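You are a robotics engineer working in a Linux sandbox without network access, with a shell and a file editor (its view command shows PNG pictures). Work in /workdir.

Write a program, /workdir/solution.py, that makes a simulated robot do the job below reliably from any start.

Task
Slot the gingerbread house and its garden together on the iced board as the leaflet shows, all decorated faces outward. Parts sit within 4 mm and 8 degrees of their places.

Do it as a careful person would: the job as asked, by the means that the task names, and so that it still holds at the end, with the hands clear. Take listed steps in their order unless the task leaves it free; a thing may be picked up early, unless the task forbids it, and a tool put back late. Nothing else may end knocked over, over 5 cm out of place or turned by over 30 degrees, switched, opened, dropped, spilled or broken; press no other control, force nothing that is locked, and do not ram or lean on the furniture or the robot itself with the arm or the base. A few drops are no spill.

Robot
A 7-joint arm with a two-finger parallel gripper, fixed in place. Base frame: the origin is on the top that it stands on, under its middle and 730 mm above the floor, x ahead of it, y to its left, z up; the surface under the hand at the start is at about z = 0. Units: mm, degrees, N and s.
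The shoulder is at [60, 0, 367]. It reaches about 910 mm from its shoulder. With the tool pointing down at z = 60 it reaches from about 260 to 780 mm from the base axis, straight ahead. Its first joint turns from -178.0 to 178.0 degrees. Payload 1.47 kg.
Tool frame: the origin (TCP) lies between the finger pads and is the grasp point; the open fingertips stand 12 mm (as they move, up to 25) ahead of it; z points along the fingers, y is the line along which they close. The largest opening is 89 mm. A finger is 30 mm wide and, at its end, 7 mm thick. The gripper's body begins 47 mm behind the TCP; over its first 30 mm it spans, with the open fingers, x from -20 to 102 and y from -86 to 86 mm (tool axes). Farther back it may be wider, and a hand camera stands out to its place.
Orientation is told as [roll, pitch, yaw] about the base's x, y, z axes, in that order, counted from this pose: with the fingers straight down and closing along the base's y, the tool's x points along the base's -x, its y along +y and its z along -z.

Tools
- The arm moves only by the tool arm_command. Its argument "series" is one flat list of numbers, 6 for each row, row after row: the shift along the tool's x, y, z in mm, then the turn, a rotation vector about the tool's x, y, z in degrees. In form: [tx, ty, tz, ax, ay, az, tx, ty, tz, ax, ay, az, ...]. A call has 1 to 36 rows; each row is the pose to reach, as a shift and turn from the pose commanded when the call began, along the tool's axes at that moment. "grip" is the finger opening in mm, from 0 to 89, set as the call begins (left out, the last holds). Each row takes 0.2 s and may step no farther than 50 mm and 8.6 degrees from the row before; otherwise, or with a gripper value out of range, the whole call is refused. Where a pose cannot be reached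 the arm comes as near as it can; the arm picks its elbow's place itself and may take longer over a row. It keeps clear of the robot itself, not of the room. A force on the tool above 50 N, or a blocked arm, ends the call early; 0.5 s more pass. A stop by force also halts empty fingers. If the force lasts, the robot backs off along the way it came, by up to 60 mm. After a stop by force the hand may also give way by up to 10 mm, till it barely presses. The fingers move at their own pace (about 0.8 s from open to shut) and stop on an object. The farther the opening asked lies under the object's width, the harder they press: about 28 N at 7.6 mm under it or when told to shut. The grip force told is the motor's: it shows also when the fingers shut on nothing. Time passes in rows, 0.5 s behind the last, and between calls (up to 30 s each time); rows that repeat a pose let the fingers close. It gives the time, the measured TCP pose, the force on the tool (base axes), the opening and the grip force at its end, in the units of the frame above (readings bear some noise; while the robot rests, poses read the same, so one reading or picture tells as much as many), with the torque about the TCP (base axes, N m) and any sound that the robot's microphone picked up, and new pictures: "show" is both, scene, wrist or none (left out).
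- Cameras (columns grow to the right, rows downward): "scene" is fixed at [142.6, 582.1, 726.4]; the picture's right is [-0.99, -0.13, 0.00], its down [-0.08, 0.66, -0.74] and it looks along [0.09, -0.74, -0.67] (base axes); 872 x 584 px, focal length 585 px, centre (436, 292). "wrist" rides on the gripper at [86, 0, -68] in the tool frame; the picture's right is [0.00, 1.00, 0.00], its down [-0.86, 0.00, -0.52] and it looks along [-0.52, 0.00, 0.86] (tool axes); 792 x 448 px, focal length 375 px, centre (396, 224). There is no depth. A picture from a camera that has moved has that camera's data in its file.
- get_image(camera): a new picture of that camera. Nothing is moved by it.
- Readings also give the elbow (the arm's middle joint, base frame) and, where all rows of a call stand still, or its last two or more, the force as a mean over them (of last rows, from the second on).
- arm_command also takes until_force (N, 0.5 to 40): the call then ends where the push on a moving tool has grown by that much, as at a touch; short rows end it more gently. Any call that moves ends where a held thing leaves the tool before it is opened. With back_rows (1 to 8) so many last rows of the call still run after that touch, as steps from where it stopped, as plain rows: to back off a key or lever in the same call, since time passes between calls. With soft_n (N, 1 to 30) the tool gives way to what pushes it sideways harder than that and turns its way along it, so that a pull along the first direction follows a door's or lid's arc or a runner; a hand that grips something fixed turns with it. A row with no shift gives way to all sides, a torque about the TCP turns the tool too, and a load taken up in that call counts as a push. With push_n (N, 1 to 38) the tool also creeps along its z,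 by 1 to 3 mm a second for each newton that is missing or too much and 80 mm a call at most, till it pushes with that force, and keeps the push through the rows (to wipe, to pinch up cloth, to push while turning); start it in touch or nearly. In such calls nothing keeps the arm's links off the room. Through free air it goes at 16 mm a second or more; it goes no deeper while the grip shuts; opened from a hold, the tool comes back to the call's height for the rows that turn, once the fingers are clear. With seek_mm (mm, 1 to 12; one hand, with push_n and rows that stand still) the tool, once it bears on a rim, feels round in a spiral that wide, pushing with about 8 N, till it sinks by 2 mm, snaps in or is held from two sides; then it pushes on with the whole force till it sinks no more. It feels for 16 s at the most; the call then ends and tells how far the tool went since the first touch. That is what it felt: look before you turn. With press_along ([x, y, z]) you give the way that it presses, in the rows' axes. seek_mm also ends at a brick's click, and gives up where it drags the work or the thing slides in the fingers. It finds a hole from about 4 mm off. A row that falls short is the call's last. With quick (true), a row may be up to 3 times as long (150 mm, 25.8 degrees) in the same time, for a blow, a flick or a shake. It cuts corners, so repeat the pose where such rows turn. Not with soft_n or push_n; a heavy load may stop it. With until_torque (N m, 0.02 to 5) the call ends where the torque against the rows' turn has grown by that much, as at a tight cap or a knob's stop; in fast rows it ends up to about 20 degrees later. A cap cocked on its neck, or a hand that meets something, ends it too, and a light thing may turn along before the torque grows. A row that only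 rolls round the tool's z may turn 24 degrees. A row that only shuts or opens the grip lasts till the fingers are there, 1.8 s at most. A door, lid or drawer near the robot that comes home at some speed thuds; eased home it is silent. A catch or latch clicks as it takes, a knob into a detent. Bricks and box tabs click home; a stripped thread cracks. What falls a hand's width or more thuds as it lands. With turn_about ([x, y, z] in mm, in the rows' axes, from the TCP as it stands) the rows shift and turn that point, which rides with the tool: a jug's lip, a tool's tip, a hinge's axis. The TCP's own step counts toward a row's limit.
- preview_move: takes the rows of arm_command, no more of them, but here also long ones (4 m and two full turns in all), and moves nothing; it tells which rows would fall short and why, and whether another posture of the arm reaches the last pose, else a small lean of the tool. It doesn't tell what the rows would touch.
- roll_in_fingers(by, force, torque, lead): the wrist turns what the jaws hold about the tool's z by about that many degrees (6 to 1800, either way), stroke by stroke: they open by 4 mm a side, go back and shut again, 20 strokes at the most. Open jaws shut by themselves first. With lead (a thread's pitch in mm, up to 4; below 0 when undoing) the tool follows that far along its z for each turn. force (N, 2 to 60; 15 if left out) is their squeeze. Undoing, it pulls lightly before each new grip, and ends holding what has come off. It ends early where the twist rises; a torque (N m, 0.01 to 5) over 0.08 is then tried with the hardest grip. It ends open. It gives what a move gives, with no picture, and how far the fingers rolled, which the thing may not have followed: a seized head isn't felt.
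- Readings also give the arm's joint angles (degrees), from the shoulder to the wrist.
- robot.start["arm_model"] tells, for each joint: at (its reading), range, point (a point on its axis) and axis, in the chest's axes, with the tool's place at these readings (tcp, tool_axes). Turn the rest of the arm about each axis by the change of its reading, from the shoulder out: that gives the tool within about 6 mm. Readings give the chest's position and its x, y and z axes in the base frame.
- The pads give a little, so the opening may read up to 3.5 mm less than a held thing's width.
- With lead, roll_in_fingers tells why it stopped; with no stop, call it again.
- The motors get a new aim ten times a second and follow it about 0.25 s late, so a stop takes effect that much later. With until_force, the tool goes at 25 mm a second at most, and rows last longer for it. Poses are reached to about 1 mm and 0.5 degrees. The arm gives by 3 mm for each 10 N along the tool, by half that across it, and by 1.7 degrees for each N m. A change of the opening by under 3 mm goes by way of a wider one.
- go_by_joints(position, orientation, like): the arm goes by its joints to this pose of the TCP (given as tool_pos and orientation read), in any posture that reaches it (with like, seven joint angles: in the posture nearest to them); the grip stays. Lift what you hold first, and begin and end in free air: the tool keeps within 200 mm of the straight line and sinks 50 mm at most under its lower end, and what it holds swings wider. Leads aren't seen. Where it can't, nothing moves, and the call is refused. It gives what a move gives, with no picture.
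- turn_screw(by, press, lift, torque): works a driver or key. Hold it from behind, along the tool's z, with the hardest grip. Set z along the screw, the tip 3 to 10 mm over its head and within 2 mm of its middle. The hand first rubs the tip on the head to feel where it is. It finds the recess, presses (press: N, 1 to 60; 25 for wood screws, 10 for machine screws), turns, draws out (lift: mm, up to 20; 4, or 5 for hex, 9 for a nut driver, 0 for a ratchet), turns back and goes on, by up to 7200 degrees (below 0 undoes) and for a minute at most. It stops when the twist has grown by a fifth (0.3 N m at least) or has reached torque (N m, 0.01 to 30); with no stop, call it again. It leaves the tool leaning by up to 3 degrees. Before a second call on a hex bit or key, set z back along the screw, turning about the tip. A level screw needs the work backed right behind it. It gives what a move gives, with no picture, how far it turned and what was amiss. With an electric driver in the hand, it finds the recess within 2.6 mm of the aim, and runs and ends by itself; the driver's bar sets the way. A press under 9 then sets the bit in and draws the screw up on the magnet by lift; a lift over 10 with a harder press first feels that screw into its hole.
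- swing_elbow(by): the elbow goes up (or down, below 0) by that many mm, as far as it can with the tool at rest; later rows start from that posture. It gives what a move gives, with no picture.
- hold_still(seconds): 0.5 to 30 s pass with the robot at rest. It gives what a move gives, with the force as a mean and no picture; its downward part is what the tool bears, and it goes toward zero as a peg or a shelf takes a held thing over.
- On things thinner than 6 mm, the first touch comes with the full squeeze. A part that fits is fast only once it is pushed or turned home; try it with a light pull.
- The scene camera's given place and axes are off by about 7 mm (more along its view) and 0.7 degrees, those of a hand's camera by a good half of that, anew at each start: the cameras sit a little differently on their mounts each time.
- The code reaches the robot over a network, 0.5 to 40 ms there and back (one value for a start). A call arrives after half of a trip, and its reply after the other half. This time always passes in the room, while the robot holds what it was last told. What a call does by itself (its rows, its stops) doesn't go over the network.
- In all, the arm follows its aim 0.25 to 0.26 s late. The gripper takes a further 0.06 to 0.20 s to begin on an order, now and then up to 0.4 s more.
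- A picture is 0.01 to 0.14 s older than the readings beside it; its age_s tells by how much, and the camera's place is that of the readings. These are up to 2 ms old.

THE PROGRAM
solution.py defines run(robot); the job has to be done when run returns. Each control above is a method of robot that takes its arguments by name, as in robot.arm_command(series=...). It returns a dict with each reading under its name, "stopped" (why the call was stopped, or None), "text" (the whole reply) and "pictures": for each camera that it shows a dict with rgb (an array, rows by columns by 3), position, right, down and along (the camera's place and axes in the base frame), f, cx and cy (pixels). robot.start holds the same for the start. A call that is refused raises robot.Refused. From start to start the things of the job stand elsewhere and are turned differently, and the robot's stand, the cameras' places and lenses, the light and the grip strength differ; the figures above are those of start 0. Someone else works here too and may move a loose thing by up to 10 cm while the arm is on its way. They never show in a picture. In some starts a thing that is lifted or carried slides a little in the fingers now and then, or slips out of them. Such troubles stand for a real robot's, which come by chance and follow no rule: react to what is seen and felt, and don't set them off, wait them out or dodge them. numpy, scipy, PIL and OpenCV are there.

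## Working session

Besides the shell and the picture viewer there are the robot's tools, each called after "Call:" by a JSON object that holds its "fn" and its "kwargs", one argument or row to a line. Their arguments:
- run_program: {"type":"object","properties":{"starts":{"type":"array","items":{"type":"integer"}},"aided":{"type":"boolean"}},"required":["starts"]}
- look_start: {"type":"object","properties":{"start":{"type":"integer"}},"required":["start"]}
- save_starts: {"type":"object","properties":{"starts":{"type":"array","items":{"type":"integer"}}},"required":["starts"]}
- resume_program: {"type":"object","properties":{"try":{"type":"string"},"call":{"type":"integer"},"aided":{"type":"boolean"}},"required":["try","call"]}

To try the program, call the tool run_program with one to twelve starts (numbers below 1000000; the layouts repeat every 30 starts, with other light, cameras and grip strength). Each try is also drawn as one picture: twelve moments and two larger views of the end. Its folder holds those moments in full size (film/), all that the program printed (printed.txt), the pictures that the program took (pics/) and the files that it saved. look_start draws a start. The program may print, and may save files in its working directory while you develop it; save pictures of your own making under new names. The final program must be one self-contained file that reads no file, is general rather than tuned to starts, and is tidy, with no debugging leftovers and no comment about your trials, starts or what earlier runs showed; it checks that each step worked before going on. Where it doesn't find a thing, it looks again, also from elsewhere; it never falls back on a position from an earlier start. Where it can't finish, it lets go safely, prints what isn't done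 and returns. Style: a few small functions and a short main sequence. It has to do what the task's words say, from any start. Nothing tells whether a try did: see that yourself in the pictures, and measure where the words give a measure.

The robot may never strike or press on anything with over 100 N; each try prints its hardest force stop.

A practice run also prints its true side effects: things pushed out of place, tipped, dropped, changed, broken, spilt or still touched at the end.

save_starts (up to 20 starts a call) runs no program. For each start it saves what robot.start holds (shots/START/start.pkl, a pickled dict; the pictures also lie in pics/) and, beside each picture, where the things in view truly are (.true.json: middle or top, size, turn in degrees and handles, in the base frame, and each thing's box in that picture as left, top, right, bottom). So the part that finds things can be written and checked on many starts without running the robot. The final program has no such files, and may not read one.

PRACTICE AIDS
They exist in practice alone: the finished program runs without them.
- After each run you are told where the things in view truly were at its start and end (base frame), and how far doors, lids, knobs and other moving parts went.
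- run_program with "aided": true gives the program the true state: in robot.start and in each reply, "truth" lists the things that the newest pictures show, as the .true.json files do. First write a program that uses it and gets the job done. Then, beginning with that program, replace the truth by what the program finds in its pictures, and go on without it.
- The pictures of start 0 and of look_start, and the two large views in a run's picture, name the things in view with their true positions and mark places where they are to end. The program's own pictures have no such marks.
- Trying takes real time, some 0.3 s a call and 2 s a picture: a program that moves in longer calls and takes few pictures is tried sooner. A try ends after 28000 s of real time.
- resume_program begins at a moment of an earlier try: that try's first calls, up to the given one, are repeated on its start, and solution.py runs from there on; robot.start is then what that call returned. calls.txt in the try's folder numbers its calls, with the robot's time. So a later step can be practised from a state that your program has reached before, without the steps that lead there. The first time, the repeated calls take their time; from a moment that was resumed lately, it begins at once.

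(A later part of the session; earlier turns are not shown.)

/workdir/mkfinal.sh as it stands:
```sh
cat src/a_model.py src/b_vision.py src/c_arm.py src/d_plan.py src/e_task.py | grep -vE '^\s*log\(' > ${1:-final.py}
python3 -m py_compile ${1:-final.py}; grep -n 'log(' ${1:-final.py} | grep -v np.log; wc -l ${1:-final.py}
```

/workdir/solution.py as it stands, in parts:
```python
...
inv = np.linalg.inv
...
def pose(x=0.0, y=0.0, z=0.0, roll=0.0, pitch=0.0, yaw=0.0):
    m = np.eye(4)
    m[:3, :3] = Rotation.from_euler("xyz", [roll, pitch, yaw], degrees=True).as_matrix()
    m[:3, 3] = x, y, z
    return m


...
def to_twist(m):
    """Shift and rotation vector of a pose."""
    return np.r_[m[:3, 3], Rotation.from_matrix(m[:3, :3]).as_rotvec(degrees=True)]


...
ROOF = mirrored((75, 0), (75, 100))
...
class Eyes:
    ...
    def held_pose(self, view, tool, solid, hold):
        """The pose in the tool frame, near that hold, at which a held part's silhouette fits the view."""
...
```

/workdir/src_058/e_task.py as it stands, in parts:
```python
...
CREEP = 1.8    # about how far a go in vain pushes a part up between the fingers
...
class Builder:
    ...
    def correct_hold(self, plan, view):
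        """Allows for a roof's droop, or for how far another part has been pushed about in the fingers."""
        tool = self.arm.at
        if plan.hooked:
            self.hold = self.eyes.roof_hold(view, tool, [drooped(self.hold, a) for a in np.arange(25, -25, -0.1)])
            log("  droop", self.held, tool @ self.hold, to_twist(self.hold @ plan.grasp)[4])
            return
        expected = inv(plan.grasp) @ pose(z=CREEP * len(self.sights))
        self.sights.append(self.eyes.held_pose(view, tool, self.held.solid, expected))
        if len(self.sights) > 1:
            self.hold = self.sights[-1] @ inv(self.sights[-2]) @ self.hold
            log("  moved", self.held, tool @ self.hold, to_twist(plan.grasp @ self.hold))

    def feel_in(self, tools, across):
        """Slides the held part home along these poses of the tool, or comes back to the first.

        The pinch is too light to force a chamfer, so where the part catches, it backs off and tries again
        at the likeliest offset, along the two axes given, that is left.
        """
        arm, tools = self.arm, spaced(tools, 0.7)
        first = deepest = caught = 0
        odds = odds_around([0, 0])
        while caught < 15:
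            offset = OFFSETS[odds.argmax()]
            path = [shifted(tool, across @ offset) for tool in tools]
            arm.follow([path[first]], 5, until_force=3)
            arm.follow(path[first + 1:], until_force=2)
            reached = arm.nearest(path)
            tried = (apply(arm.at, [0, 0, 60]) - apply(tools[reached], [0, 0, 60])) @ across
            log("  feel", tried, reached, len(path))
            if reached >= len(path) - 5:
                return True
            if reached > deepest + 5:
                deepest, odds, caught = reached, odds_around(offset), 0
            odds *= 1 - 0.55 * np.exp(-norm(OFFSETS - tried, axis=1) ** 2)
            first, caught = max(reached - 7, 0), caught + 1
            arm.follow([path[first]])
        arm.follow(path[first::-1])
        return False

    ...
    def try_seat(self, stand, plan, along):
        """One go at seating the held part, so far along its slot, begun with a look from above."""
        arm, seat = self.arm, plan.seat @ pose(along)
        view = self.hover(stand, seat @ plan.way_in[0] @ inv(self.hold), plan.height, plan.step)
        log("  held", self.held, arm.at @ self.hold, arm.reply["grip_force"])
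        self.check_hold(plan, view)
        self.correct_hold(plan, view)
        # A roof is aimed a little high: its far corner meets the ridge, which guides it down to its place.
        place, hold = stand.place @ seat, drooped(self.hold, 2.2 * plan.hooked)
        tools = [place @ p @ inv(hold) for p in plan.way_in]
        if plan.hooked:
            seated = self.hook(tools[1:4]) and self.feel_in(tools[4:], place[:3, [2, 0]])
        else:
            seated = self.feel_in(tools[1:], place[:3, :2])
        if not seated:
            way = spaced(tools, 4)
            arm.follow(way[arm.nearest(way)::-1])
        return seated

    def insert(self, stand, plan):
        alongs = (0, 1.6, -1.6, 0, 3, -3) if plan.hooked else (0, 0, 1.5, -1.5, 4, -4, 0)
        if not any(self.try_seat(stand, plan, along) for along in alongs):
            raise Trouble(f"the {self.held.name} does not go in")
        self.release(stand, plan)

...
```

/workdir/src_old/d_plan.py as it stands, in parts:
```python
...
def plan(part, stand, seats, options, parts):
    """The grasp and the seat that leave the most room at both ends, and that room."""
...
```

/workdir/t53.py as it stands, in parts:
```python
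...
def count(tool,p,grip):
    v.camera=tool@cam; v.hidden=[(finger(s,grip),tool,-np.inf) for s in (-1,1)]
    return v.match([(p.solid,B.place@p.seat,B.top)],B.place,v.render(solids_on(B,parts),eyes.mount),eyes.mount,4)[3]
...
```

```bash
cd /workdir && python3 - <<'E'
def sub(f,a,b):
    s=open(f).read(); assert s.count(a)==1,(f,a,s.count(a)); open(f,'w').write(s.replace(a,b))
t='src/e_task.py'; d='src/d_plan.py'
s=open(t).read(); i=s.index("            return\n        expected ="); j=s.index("    def feel_in")
s=s[:i]+'''        elif self.held.outline is not ROOF:    # too little of an upright roof is in view
            expected = inv(plan.grasp) @ pose(z=CREEP * len(self.sights))
            self.sights.append(self.eyes.held_pose(view, tool, self.held.solid, expected))
            if len(self.sights) > 1:
                self.hold = self.sights[-1] @ inv(self.sights[-2]) @ self.hold
                log("  moved", self.held, tool @ self.hold, to_twist(plan.grasp @ self.hold))

'''+s[j:]; open(t,'w').write(s)
sub(t,'''        alongs = (0, 1.6, -1.6, 0, 3, -3) if plan.hooked else (0, 0, 1.5, -1.5, 4, -4, 0)
''','''        """Seats the held part in one of several goes, each centred elsewhere along its slot."""
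        alongs = (0, 0, 1.5, -1.5, 4, -4, 0)
        if self.held.outline is ROOF:
            alongs = (0, 1.6, -1.6, 0, 3, -3) if plan.hooked else (0, -4, 4, -2.5, 2.5, -6, 6)
''')
sub(t,'''        self.correct_hold(plan, view)
''','''        self.correct_hold(plan, view)
        if stand is not self.board:
            self.held.seat = plan.seat    # should it slip out now, it stays in this slot
''')
E
sh mkfinal.sh solution.py && python3 -c "import solution" && cp solution.py solution_059.py && cp -r src src_059; diff solution_058.py solution.py
```

```text
1191 solution.py
968,972c968,972
<             return
<         expected = inv(plan.grasp) @ pose(z=CREEP * len(self.sights))
<         self.sights.append(self.eyes.held_pose(view, tool, self.held.solid, expected))
<         if len(self.sights) > 1:
<             self.hold = self.sights[-1] @ inv(self.sights[-2]) @ self.hold
---
>         elif self.held.outline is not ROOF:    # too little of an upright roof is in view
>             expected = inv(plan.grasp) @ pose(z=CREEP * len(self.sights))
>             self.sights.append(self.eyes.held_pose(view, tool, self.held.solid, expected))
>             if len(self.sights) > 1:
>                 self.hold = self.sights[-1] @ inv(self.sights[-2]) @ self.hold
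1013a1014,1015
>         if stand is not self.board:
>             self.held.seat = plan.seat    # should it slip out now, it stays in this slot
1027c1029,1032
<         alongs = (0, 1.6, -1.6, 0, 3, -3) if plan.hooked else (0, 0, 1.5, -1.5, 4, -4, 0)
---
>         """Seats the held part in one of several goes, each centred elsewhere along its slot."""
>         alongs = (0, 0, 1.5, -1.5, 4, -4, 0)
>         if self.held.outline is ROOF:
>             alongs = (0, 1.6, -1.6, 0, 3, -3) if plan.hooked else (0, -4, 4, -2.5, 2.5, -6, 6)
```

Call:
{"fn": "run_program", "kwargs": {
  "starts": [294,295,296,297,298,299,300,301,302,303]
}}

```text
start 294: the program ran to its end; ended at 1441 s after 1054 calls; force stops 0; side effects: none; picture: runs/059_start294/film.png
truly, at the start (base frame, mm): iced board middle [266.0, 342.0, 10.0], turned -86.0 degrees; ridge biscuit middle [404.0, -7.0, 36.0], turned -86.0 degrees; door gable middle [271.0, 638.0, 63.0], turned -83.0 degrees; window gable middle [309.0, 643.0, 63.0], turned -83.0 degrees; chimney biscuit middle [267.0, -103.0, 36.0], turned -86.0 degrees; gingerbread man middle [302.0, 70.0, 44.0], turned -86.0 degrees; snowman biscuit middle [309.0, -15.0, 45.0], turned -86.0 degrees; wall biscuit middle [116.0, 621.0, 43.0], turned -83.0 degrees; roof biscuit middle [193.0, 630.0, 56.0], turned -83.0 degrees; forked tree biscuit middle [315.0, -99.0, 47.0], turned -86.0 degrees; pointed tree biscuit middle [350.0, 74.0, 51.0], turned -86.0 degrees; fence biscuit middle [254.0, 66.0, 30.0], turned -86.0 degrees; wall biscuit middle [154.0, 625.0, 43.0], turned -83.0 degrees; roof biscuit middle [232.0, 634.0, 56.0], turned -83.0 degrees; forked tree biscuit middle [363.0, -96.0, 47.0], turned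 -86.0 degrees; pointed tree biscuit middle [357.0, -11.0, 51.0], turned -86.0 degrees
truly, at the end (base frame, mm): iced board middle [272.0, 342.0, 10.0], turned -83.0 degrees; ridge biscuit middle [302.0, 345.0, 137.0], turned 7.0 degrees; door gable middle [257.0, 340.0, 76.0], turned -83.0 degrees; window gable middle [347.0, 351.0, 76.0], turned 97.0 degrees; chimney biscuit middle [302.0, 345.0, 165.0], turned -83.0 degrees; gingerbread man middle [186.0, 375.0, 46.0], turned -83.0 degrees; snowman biscuit middle [195.0, 291.0, 47.0], turned -83.0 degrees; roof biscuit middle [296.0, 389.0, 100.0], turned -173.0 degrees; forked tree biscuit middle [316.0, 225.0, 48.0], turned -83.0 degrees; pointed tree biscuit middle [288.0, 467.0, 64.0], turned 7.0 degrees; fence biscuit middle [177.0, 447.0, 31.0], turned 97.0 degrees; roof biscuit middle [307.0, 301.0, 100.0], turned 7.0 degrees; forked tree biscuit middle [288.0, 467.0, 48.0], turned -83.0 degrees; pointed tree biscuit middle [316.0, 225.0, 64.0], turned 6.0 degrees; fence biscuit middle [205.0, 219.0, 31.0], turned -83.0 degrees; large biscuit holder middle [213.0, 632.0, 9.0], turned -83.0 degrees

start 295: the program ran to its end; ended at 1429 s after 1101 calls; force stops 0; side effects: none; picture: runs/059_start295/film.png
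truly, at the start (base frame, mm): iced board middle [261.0, -4.0, 10.0], turned -85.0 degrees; ridge biscuit middle [213.0, -325.0, 36.0], turned -79.0 degrees; door gable middle [318.0, 304.0, 63.0], turned -88.0 degrees; window gable middle [357.0, 306.0, 63.0], turned -88.0 degrees; chimney biscuit middle [88.0, -436.0, 36.0], turned -79.0 degrees; gingerbread man middle [103.0, -260.0, 44.0], turned -79.0 degrees; snowman biscuit middle [119.0, -344.0, 45.0], turned -79.0 degrees; wall biscuit middle [162.0, 299.0, 43.0], turned -88.0 degrees; roof biscuit middle [240.0, 302.0, 56.0], turned -88.0 degrees; forked tree biscuit middle [135.0, -427.0, 47.0], turned -79.0 degrees; pointed tree biscuit middle [150.0, -251.0, 51.0], turned -79.0 degrees; fence biscuit middle [56.0, -269.0, 30.0], turned -79.0 degrees; wall biscuit middle [201.0, 300.0, 43.0], turned -88.0 degrees; roof biscuit middle [279.0, 303.0, 56.0], turned -88.0 degrees; forked tree biscuit middle [182.0, -418.0, 47.0], turned -79.0 degrees; pointed tree biscuit middle [166.0, -335.0, 51.0], turned -79.0 degrees
truly, at the end (base frame, mm): iced board middle [290.0, -3.0, 10.0], turned -91.0 degrees; ridge biscuit middle [319.0, -3.0, 137.0], turned 0.0 degrees; door gable middle [274.0, -2.0, 76.0], turned -90.0 degrees; window gable middle [364.0, -3.0, 76.0], turned 90.0 degrees; chimney biscuit middle [319.0, -3.0, 165.0], turned -91.0 degrees; gingerbread man middle [209.0, 41.0, 46.0], turned -91.0 degrees; snowman biscuit middle [207.0, -44.0, 47.0], turned -91.0 degrees; wall biscuit middle [320.0, 42.0, 44.0], turned 180.0 degrees; roof biscuit middle [320.0, 42.0, 100.0], turned 180.0 degrees; forked tree biscuit middle [318.0, -125.0, 48.0], turned -91.0 degrees; pointed tree biscuit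 middle [322.0, 118.0, 64.0], turned -1.0 degrees; fence biscuit middle [209.0, 114.0, 31.0], turned 89.0 degrees; wall biscuit middle [319.0, -48.0, 44.0], turned 0.0 degrees; roof biscuit middle [319.0, -47.0, 100.0], turned 0.0 degrees; forked tree biscuit middle [322.0, 119.0, 48.0], turned 89.0 degrees; pointed tree biscuit middle [319.0, -124.0, 64.0], turned 0.0 degrees

start 296: the program ran to its end; ended at 1283 s after 938 calls; force stops 0; side effects: none; picture: runs/059_start296/film.png
truly, at the start (base frame, mm): iced board middle [291.0, -261.0, 10.0], turned -86.0 degrees; ridge biscuit middle [285.0, -595.0, 36.0], turned -74.0 degrees; door gable middle [387.0, 64.0, 63.0], turned -86.0 degrees; window gable middle [425.0, 67.0, 63.0], turned -86.0 degrees; chimney biscuit middle [170.0, -716.0, 36.0], turned -74.0 degrees; gingerbread man middle [170.0, -540.0, 44.0], turned -74.0 degrees; snowman biscuit middle [193.0, -621.0, 45.0], turned -74.0 degrees; wall biscuit middle [231.0, 53.0, 43.0], turned -86.0 degrees; roof biscuit middle [309.0, 59.0, 56.0], turned -86.0 degrees; forked tree biscuit middle [216.0, -703.0, 47.0], turned -74.0 degrees; pointed tree biscuit middle [216.0, -527.0, 51.0], turned -74.0 degrees; fence biscuit middle [123.0, -553.0, 30.0], turned -74.0 degrees; wall biscuit middle [270.0, 56.0, 43.0], turned -86.0 degrees; roof biscuit middle [348.0, 61.0, 56.0], turned -86.0 degrees; forked tree biscuit middle [262.0, -690.0, 47.0], turned -74.0 degrees; pointed tree biscuit middle [239.0, -608.0, 51.0], turned -74.0 degrees
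truly, at the end (base frame, mm): iced board middle [291.0, -261.0, 10.0], turned -86.0 degrees; ridge biscuit middle [321.0, -260.0, 137.0], turned 3.0 degrees; door gable middle [276.0, -263.0, 76.0], turned -87.0 degrees; window gable middle [366.0, -258.0, 76.0], turned 93.0 degrees; chimney biscuit middle [321.0, -260.0, 165.0], turned -87.0 degrees; gingerbread man middle [206.0, -225.0, 46.0], turned -87.0 degrees; snowman biscuit middle [212.0, -309.0, 47.0], turned -86.0 degrees; wall biscuit middle [318.0, -215.0, 44.0], turned -177.0 degrees; roof biscuit middle [319.0, -216.0, 100.0], turned -177.0 degrees; forked tree biscuit middle [328.0, -381.0, 48.0], turned -87.0 degrees; pointed tree biscuit middle [314.0, -139.0, 64.0], turned 3.0 degrees; fence biscuit middle [202.0, -152.0, 31.0], turned 94.0 degrees; wall biscuit middle [324.0, -305.0, 44.0], turned 3.0 degrees; roof biscuit middle [323.0, -304.0, 100.0], turned 3.0 degrees; forked tree biscuit middle [314.0, -138.0, 48.0], turned -86.0 degrees; pointed tree biscuit middle [328.0, -382.0, 64.0], turned 3.0 degrees

start 297: the program ran to its end; ended at 1465 s after 1086 calls; force stops 0; side effects: none; picture: runs/059_start297/film.png
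truly, at the start (base frame, mm): iced board middle [280.0, -9.0, 10.0], turned -94.0 degrees; ridge biscuit middle [298.0, -356.0, 36.0], turned -77.0 degrees; door gable middle [303.0, 300.0, 63.0], turned -95.0 degrees; window gable middle [342.0, 297.0, 63.0], turned -95.0 degrees; chimney biscuit middle [177.0, -472.0, 36.0], turned -77.0 degrees; gingerbread man middle [185.0, -295.0, 44.0], turned -77.0 degrees; snowman biscuit middle [204.0, -378.0, 45.0], turned -77.0 degrees; roof biscuit middle [225.0, 307.0, 56.0], turned -95.0 degrees; forked tree biscuit middle [224.0, -461.0, 47.0], turned -77.0 degrees; pointed tree biscuit middle [231.0, -284.0, 51.0], turned -77.0 degrees; fence biscuit middle [138.0, -306.0, 30.0], turned -77.0 degrees; wall biscuit middle [186.0, 310.0, 43.0], turned -95.0 degrees; roof biscuit middle [264.0, 303.0, 56.0], turned -95.0 degrees; forked tree biscuit middle [271.0, -450.0, 47.0], turned -77.0 degrees; pointed tree biscuit middle [251.0, -367.0, 51.0], turned -77.0 degrees; fence biscuit middle [158.0, -389.0, 30.0], turned -77.0 degrees
truly, at the end (base frame, mm): iced board middle [290.0, -9.0, 10.0], turned -90.0 degrees; ridge biscuit middle [320.0, -9.0, 137.0], turned 0.0 degrees; door gable middle [275.0, -9.0, 76.0], turned -90.0 degrees; window gable middle [365.0, -9.0, 76.0], turned 90.0 degrees; chimney biscuit middle [320.0, -9.0, 165.0], turned -91.0 degrees; gingerbread man middle [209.0, 34.0, 46.0], turned -91.0 degrees; snowman biscuit middle [207.0, -50.0, 47.0], turned -91.0 degrees; wall biscuit middle [320.0, 36.0, 44.0], turned 180.0 degrees; roof biscuit middle [320.0, 35.0, 100.0], turned 180.0 degrees; forked tree biscuit middle [320.0, -131.0, 48.0], turned -90.0 degrees; pointed tree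 biscuit middle [322.0, 113.0, 64.0], turned 0.0 degrees; fence biscuit middle [209.0, 107.0, 31.0], turned -90.0 degrees; wall biscuit middle [319.0, -54.0, 44.0], turned 0.0 degrees; roof biscuit middle [319.0, -53.0, 100.0], turned 0.0 degrees; forked tree biscuit middle [321.0, 113.0, 48.0], turned 90.0 degrees; pointed tree biscuit middle [320.0, -131.0, 64.0], turned 0.0 degrees

start 298: the program ran to its end; ended at 1251 s after 937 calls; force stops 0; side effects: none; picture: runs/059_start298/film.png
truly, at the start (base frame, mm): iced board middle [309.0, -15.0, 10.0], turned -89.0 degrees; ridge biscuit middle [372.0, -336.0, 36.0], turned -59.0 degrees; door gable middle [246.0, 284.0, 63.0], turned -98.0 degrees; window gable middle [285.0, 279.0, 63.0], turned -98.0 degrees; chimney biscuit middle [294.0, -483.0, 36.0], turned -59.0 degrees; gingerbread man middle [246.0, -313.0, 44.0], turned -59.0 degrees; snowman biscuit middle [290.0, -386.0, 45.0], turned -59.0 degrees; wall biscuit middle [92.0, 306.0, 43.0], turned -98.0 degrees; roof biscuit middle [169.0, 295.0, 56.0], turned -98.0 degrees; forked tree biscuit middle [335.0, -458.0, 47.0], turned -59.0 degrees; pointed tree biscuit middle [287.0, -288.0, 51.0], turned -59.0 degrees; fence biscuit middle [205.0, -338.0, 30.0], turned -59.0 degrees; wall biscuit middle [131.0, 300.0, 43.0], turned -98.0 degrees; roof biscuit middle [208.0, 290.0, 56.0], turned -98.0 degrees; forked tree biscuit middle [376.0, -433.0, 47.0], turned -59.0 degrees; pointed tree biscuit middle [331.0, -361.0, 51.0], turned -59.0 degrees
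truly, at the end (base frame, mm): iced board middle [309.0, -15.0, 10.0], turned -89.0 degrees; ridge biscuit middle [340.0, -15.0, 137.0], turned 2.0 degrees; door gable middle [294.0, -16.0, 76.0], turned -88.0 degrees; window gable middle [384.0, -13.0, 76.0], turned 91.0 degrees; chimney biscuit middle [340.0, -14.0, 165.0], turned -88.0 degrees; gingerbread man middle [226.0, 25.0, 46.0], turned -89.0 degrees; snowman biscuit middle [228.0, -59.0, 47.0], turned -88.0 degrees; wall biscuit middle [338.0, 31.0, 44.0], turned -179.0 degrees; roof biscuit middle [339.0, 30.0, 100.0], turned -178.0 degrees; forked tree biscuit middle [343.0, -136.0, 48.0], turned -89.0 degrees; pointed tree biscuit middle [337.0, 106.0, 64.0], turned 1.0 degrees; fence biscuit middle [225.0, 97.0, 31.0], turned -89.0 degrees; wall biscuit middle [340.0, -59.0, 44.0], turned 1.0 degrees; roof biscuit middle [341.0, -59.0, 100.0], turned 2.0 degrees; forked tree biscuit middle [337.0, 107.0, 48.0], turned 91.0 degrees; pointed tree biscuit middle [343.0, -136.0, 64.0], turned 2.0 degrees

start 299: the program ran to its end; ended at 1424 s after 1113 calls; force stops 0; side effects: none; picture: runs/059_start299/film.png
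truly, at the start (base frame, mm): iced board middle [311.0, 239.0, 10.0], turned -87.0 degrees; ridge biscuit middle [348.0, -108.0, 36.0], turned -65.0 degrees; door gable middle [262.0, 544.0, 63.0], turned -82.0 degrees; window gable middle [301.0, 549.0, 63.0], turned -82.0 degrees; chimney biscuit middle [252.0, -245.0, 36.0], turned -65.0 degrees; gingerbread man middle [225.0, -71.0, 44.0], turned -65.0 degrees; snowman biscuit middle [261.0, -148.0, 45.0], turned -65.0 degrees; wall biscuit middle [108.0, 522.0, 43.0], turned -82.0 degrees; roof biscuit middle [185.0, 533.0, 56.0], turned -82.0 degrees; forked tree biscuit middle [296.0, -225.0, 47.0], turned -65.0 degrees; pointed tree biscuit middle [269.0, -50.0, 51.0], turned -65.0 degrees; fence biscuit middle [181.0, -91.0, 30.0], turned -65.0 degrees; wall biscuit middle [146.0, 527.0, 43.0], turned -82.0 degrees; roof biscuit middle [224.0, 538.0, 56.0], turned -82.0 degrees; forked tree biscuit middle [340.0, -205.0, 47.0], turned -65.0 degrees; pointed tree biscuit middle [304.0, -128.0, 51.0], turned -65.0 degrees
truly, at the end (base frame, mm): iced board middle [311.0, 239.0, 10.0], turned -87.0 degrees; ridge biscuit middle [341.0, 240.0, 137.0], turned 4.0 degrees; door gable middle [297.0, 237.0, 76.0], turned -87.0 degrees; window gable middle [387.0, 242.0, 76.0], turned 93.0 degrees; chimney biscuit middle [341.0, 240.0, 165.0], turned -87.0 degrees; gingerbread man middle [226.0, 276.0, 46.0], turned -87.0 degrees; snowman biscuit middle [231.0, 192.0, 47.0], turned -86.0 degrees; wall biscuit middle [339.0, 285.0, 44.0], turned -177.0 degrees; roof biscuit middle [339.0, 284.0, 100.0], turned -177.0 degrees; forked tree biscuit middle [348.0, 119.0, 48.0], turned -87.0 degrees; pointed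 tree biscuit middle [334.0, 362.0, 64.0], turned 3.0 degrees; fence biscuit middle [222.0, 349.0, 31.0], turned -87.0 degrees; wall biscuit middle [344.0, 195.0, 44.0], turned 3.0 degrees; roof biscuit middle [344.0, 195.0, 100.0], turned 3.0 degrees; forked tree biscuit middle [334.0, 362.0, 48.0], turned -87.0 degrees; pointed tree biscuit middle [348.0, 118.0, 64.0], turned 3.0 degrees

start 300: the program ran to its end; ended at 2489 s after 2038 calls; force stops 0; side effects: none; picture: runs/059_start300/film.png
truly, at the start (base frame, mm): iced board middle [292.0, -118.0, 10.0], turned -94.0 degrees; ridge biscuit middle [357.0, -483.0, 36.0], turned -110.0 degrees; door gable middle [327.0, 212.0, 63.0], turned -86.0 degrees; window gable middle [366.0, 214.0, 63.0], turned -86.0 degrees; chimney biscuit middle [192.0, -513.0, 36.0], turned -110.0 degrees; gingerbread man middle [296.0, -371.0, 44.0], turned -110.0 degrees; snowman biscuit middle [267.0, -450.0, 45.0], turned -110.0 degrees; wall biscuit middle [171.0, 201.0, 43.0], turned -86.0 degrees; roof biscuit middle [249.0, 206.0, 56.0], turned -86.0 degrees; forked tree biscuit middle [237.0, -530.0, 47.0], turned -110.0 degrees; pointed tree biscuit middle [341.0, -387.0, 51.0], turned -110.0 degrees; fence biscuit middle [251.0, -354.0, 30.0], turned -110.0 degrees; wall biscuit middle [210.0, 204.0, 43.0], turned -86.0 degrees; roof biscuit middle [288.0, 209.0, 56.0], turned -86.0 degrees; forked tree biscuit middle [282.0, -547.0, 47.0], turned -110.0 degrees; pointed tree biscuit middle [312.0, -467.0, 51.0], turned -110.0 degrees
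truly, at the end (base frame, mm): iced board middle [292.0, -118.0, 10.0], turned -94.0 degrees; ridge biscuit middle [322.0, -120.0, 137.0], turned 176.0 degrees; door gable middle [276.0, -117.0, 76.0], turned -94.0 degrees; chimney biscuit middle [322.0, -120.0, 165.0], turned -94.0 degrees; gingerbread man middle [282.0, -385.0, 44.0], turned -106.0 degrees; snowman biscuit middle [259.0, -467.0, 45.0], turned -106.0 degrees; wall biscuit middle [324.0, -75.0, 44.0], turned 176.0 degrees; roof biscuit middle [324.0, -75.0, 100.0], turned 176.0 degrees; forked tree biscuit middle [314.0, -242.0, 48.0], turned -94.0 degrees; pointed tree biscuit middle [331.0, 2.0, 64.0], turned -4.0 degrees; fence biscuit middle [235.0, -371.0, 36.0], turned -105.0 degrees; wall biscuit middle [318.0, -165.0, 44.0], turned -4.0 degrees; roof biscuit middle [318.0, -164.0, 100.0], turned -4.0 degrees; pointed tree biscuit middle [314.0, -243.0, 64.0], turned -4.0 degrees; fence biscuit middle [213.0, -454.0, 30.0], turned -105.0 degrees; small biscuit holder middle [282.0, -473.0, 9.0], turned -106.0 degrees
Trying again: the left fence does not go in
Not finished: the left fence has had to be set down.
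Not done: the left fence
Not done: the right fence
Not done: the gingerbread man
Not done: the snowman

start 301: the program ran to its end; ended at 1483 s after 1139 calls; force stops 0; side effects: none; picture: runs/059_start301/film.png
truly, at the start (base frame, mm): iced board middle [278.0, 28.0, 10.0], turned -88.0 degrees; ridge biscuit middle [276.0, -286.0, 36.0], turned -87.0 degrees; door gable middle [291.0, 312.0, 63.0], turned -92.0 degrees; chimney biscuit middle [137.0, -380.0, 36.0], turned -87.0 degrees; gingerbread man middle [175.0, -207.0, 44.0], turned -87.0 degrees; snowman biscuit middle [180.0, -292.0, 45.0], turned -87.0 degrees; wall biscuit middle [135.0, 317.0, 43.0], turned -92.0 degrees; roof biscuit middle [213.0, 314.0, 56.0], turned -92.0 degrees; forked tree biscuit middle [185.0, -377.0, 47.0], turned -87.0 degrees; pointed tree biscuit middle [223.0, -204.0, 51.0], turned -87.0 degrees; fence biscuit middle [127.0, -210.0, 30.0], turned -87.0 degrees; wall biscuit middle [174.0, 316.0, 43.0], turned -92.0 degrees; roof biscuit middle [252.0, 313.0, 56.0], turned -92.0 degrees; forked tree biscuit middle [233.0, -374.0, 47.0], turned -87.0 degrees; pointed tree biscuit middle [228.0, -289.0, 51.0], turned -87.0 degrees; fence biscuit middle [132.0, -295.0, 30.0], turned -87.0 degrees
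truly, at the end (base frame, mm): iced board middle [287.0, 28.0, 10.0], turned -90.0 degrees; ridge biscuit middle [317.0, 28.0, 137.0], turned 1.0 degrees; door gable middle [272.0, 28.0, 76.0], turned -90.0 degrees; window gable middle [362.0, 28.0, 76.0], turned 90.0 degrees; chimney biscuit middle [317.0, 28.0, 165.0], turned -90.0 degrees; gingerbread man middle [205.0, 70.0, 46.0], turned -90.0 degrees; snowman biscuit middle [205.0, -14.0, 47.0], turned -91.0 degrees; wall biscuit middle [317.0, 73.0, 44.0], turned 180.0 degrees; roof biscuit middle [317.0, 72.0, 100.0], turned -180.0 degrees; forked tree biscuit middle [316.0, -94.0, 48.0], turned -90.0 degrees; pointed tree biscuit middle [317.0, 150.0, 64.0], turned 0.0 degrees; fence biscuit middle [206.0, 143.0, 31.0], turned 90.0 degrees; wall biscuit middle [317.0, -17.0, 44.0], turned 0.0 degrees; roof biscuit middle [317.0, -17.0, 100.0], turned 0.0 degrees; forked tree biscuit middle [318.0, 149.0, 48.0], turned 90.0 degrees; pointed tree biscuit middle [316.0, -94.0, 64.0], turned 0.0 degrees

start 302: the program ran to its end; ended at 1616 s after 1263 calls; force stops 0; side effects: ginger fence1 broken; picture: runs/059_start302/film.png
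truly, at the start (base frame, mm): iced board middle [282.0, 51.0, 10.0], turned -87.0 degrees; ridge biscuit middle [417.0, -303.0, 36.0], turned -79.0 degrees; door gable middle [296.0, 334.0, 63.0], turned -87.0 degrees; window gable middle [334.0, 336.0, 63.0], turned -87.0 degrees; chimney biscuit middle [291.0, -413.0, 36.0], turned -79.0 degrees; gingerbread man middle [307.0, -237.0, 44.0], turned -79.0 degrees; snowman biscuit middle [323.0, -320.0, 45.0], turned -79.0 degrees; wall biscuit middle [140.0, 326.0, 43.0], turned -87.0 degrees; roof biscuit middle [218.0, 330.0, 56.0], turned -87.0 degrees; forked tree biscuit middle [339.0, -404.0, 47.0], turned -79.0 degrees; pointed tree biscuit middle [354.0, -228.0, 51.0], turned -79.0 degrees; fence biscuit middle [260.0, -246.0, 30.0], turned -79.0 degrees; wall biscuit middle [179.0, 328.0, 43.0], turned -87.0 degrees; roof biscuit middle [257.0, 332.0, 56.0], turned -87.0 degrees; forked tree biscuit middle [386.0, -395.0, 47.0], turned -79.0 degrees; pointed tree biscuit middle [370.0, -312.0, 51.0], turned -79.0 degrees
truly, at the end (base frame, mm): iced board middle [290.0, 51.0, 10.0], turned -89.0 degrees; ridge biscuit middle [320.0, 52.0, 137.0], turned 1.0 degrees; door gable middle [275.0, 51.0, 76.0], turned -89.0 degrees; window gable middle [365.0, 53.0, 76.0], turned 91.0 degrees; chimney biscuit middle [319.0, 52.0, 165.0], turned -89.0 degrees; gingerbread man middle [307.0, -237.0, 44.0], turned -79.0 degrees; snowman biscuit middle [323.0, -320.0, 45.0], turned -79.0 degrees; wall biscuit middle [319.0, 96.0, 44.0], turned -179.0 degrees; roof biscuit middle [319.0, 96.0, 100.0], turned -179.0 degrees; forked tree biscuit middle [322.0, -70.0, 48.0], turned -89.0 degrees; pointed tree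 biscuit middle [319.0, 173.0, 64.0], turned 1.0 degrees; fence biscuit middle [6650.0, 7753.0, -60718.0], turned -89.0 degrees; wall biscuit middle [320.0, 6.0, 44.0], turned 1.0 degrees; roof biscuit middle [320.0, 7.0, 100.0], turned 1.0 degrees; forked tree biscuit middle [318.0, 173.0, 48.0], turned -89.0 degrees; pointed tree biscuit middle [323.0, -70.0, 64.0], turned 1.0 degrees
Not finished: something has broken.
Not done: the left fence
Not done: the right fence
Not done: the gingerbread man
Not done: the snowman

start 303: the program ran to its end; ended at 1318 s after 968 calls; force stops 0; side effects: none; picture: runs/059_start303/film.png
truly, at the start (base frame, mm): iced board middle [279.0, 40.0, 10.0], turned -98.0 degrees; ridge biscuit middle [298.0, -321.0, 36.0], turned -82.0 degrees; door gable middle [286.0, 350.0, 63.0], turned -89.0 degrees; window gable middle [325.0, 351.0, 63.0], turned -89.0 degrees; chimney biscuit middle [168.0, -426.0, 36.0], turned -82.0 degrees; gingerbread man middle [191.0, -251.0, 44.0], turned -82.0 degrees; snowman biscuit middle [203.0, -335.0, 45.0], turned -82.0 degrees; roof biscuit middle [208.0, 349.0, 56.0], turned -89.0 degrees; forked tree biscuit middle [216.0, -419.0, 47.0], turned -82.0 degrees; pointed tree biscuit middle [239.0, -244.0, 51.0], turned -82.0 degrees; fence biscuit middle [144.0, -257.0, 30.0], turned -82.0 degrees; roof biscuit middle [247.0, 349.0, 56.0], turned -89.0 degrees; forked tree biscuit middle [263.0, -412.0, 47.0], turned -82.0 degrees; pointed tree biscuit middle [251.0, -328.0, 51.0], turned -82.0 degrees; fence biscuit middle [156.0, -342.0, 30.0], turned -82.0 degrees; gingerbread house leaflet middle [577.0, -99.0, 133.0], turned -88.0 degrees
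truly, at the end (base frame, mm): iced board middle [294.0, 39.0, 10.0], turned -93.0 degrees; ridge biscuit middle [325.0, 37.0, 137.0], turned -3.0 degrees; door gable middle [279.0, 40.0, 76.0], turned -93.0 degrees; window gable middle [369.0, 35.0, 76.0], turned 87.0 degrees; chimney biscuit middle [324.0, 38.0, 165.0], turned -93.0 degrees; gingerbread man middle [215.0, 85.0, 46.0], turned -93.0 degrees; snowman biscuit middle [210.0, 1.0, 47.0], turned -93.0 degrees; wall biscuit middle [327.0, 82.0, 44.0], turned 177.0 degrees; roof biscuit middle [327.0, 82.0, 100.0], turned 177.0 degrees; forked tree biscuit middle [318.0, -85.0, 48.0], turned -93.0 degrees; pointed tree biscuit middle [332.0, 160.0, 64.0], turned -3.0 degrees; fence biscuit middle [219.0, 158.0, 31.0], turned 87.0 degrees; wall biscuit middle [322.0, -8.0, 44.0], turned -3.0 degrees; roof biscuit middle [322.0, -7.0, 100.0], turned -3.0 degrees; forked tree biscuit middle [332.0, 159.0, 48.0], turned 87.0 degrees; pointed tree biscuit middle [318.0, -85.0, 64.0], turned -3.0 degrees
```

```bash
cd /workdir && cmp solution.py solution_059.py && echo same && python3 -m py_compile solution.py && echo compiles
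```

```text
same
compiles
```

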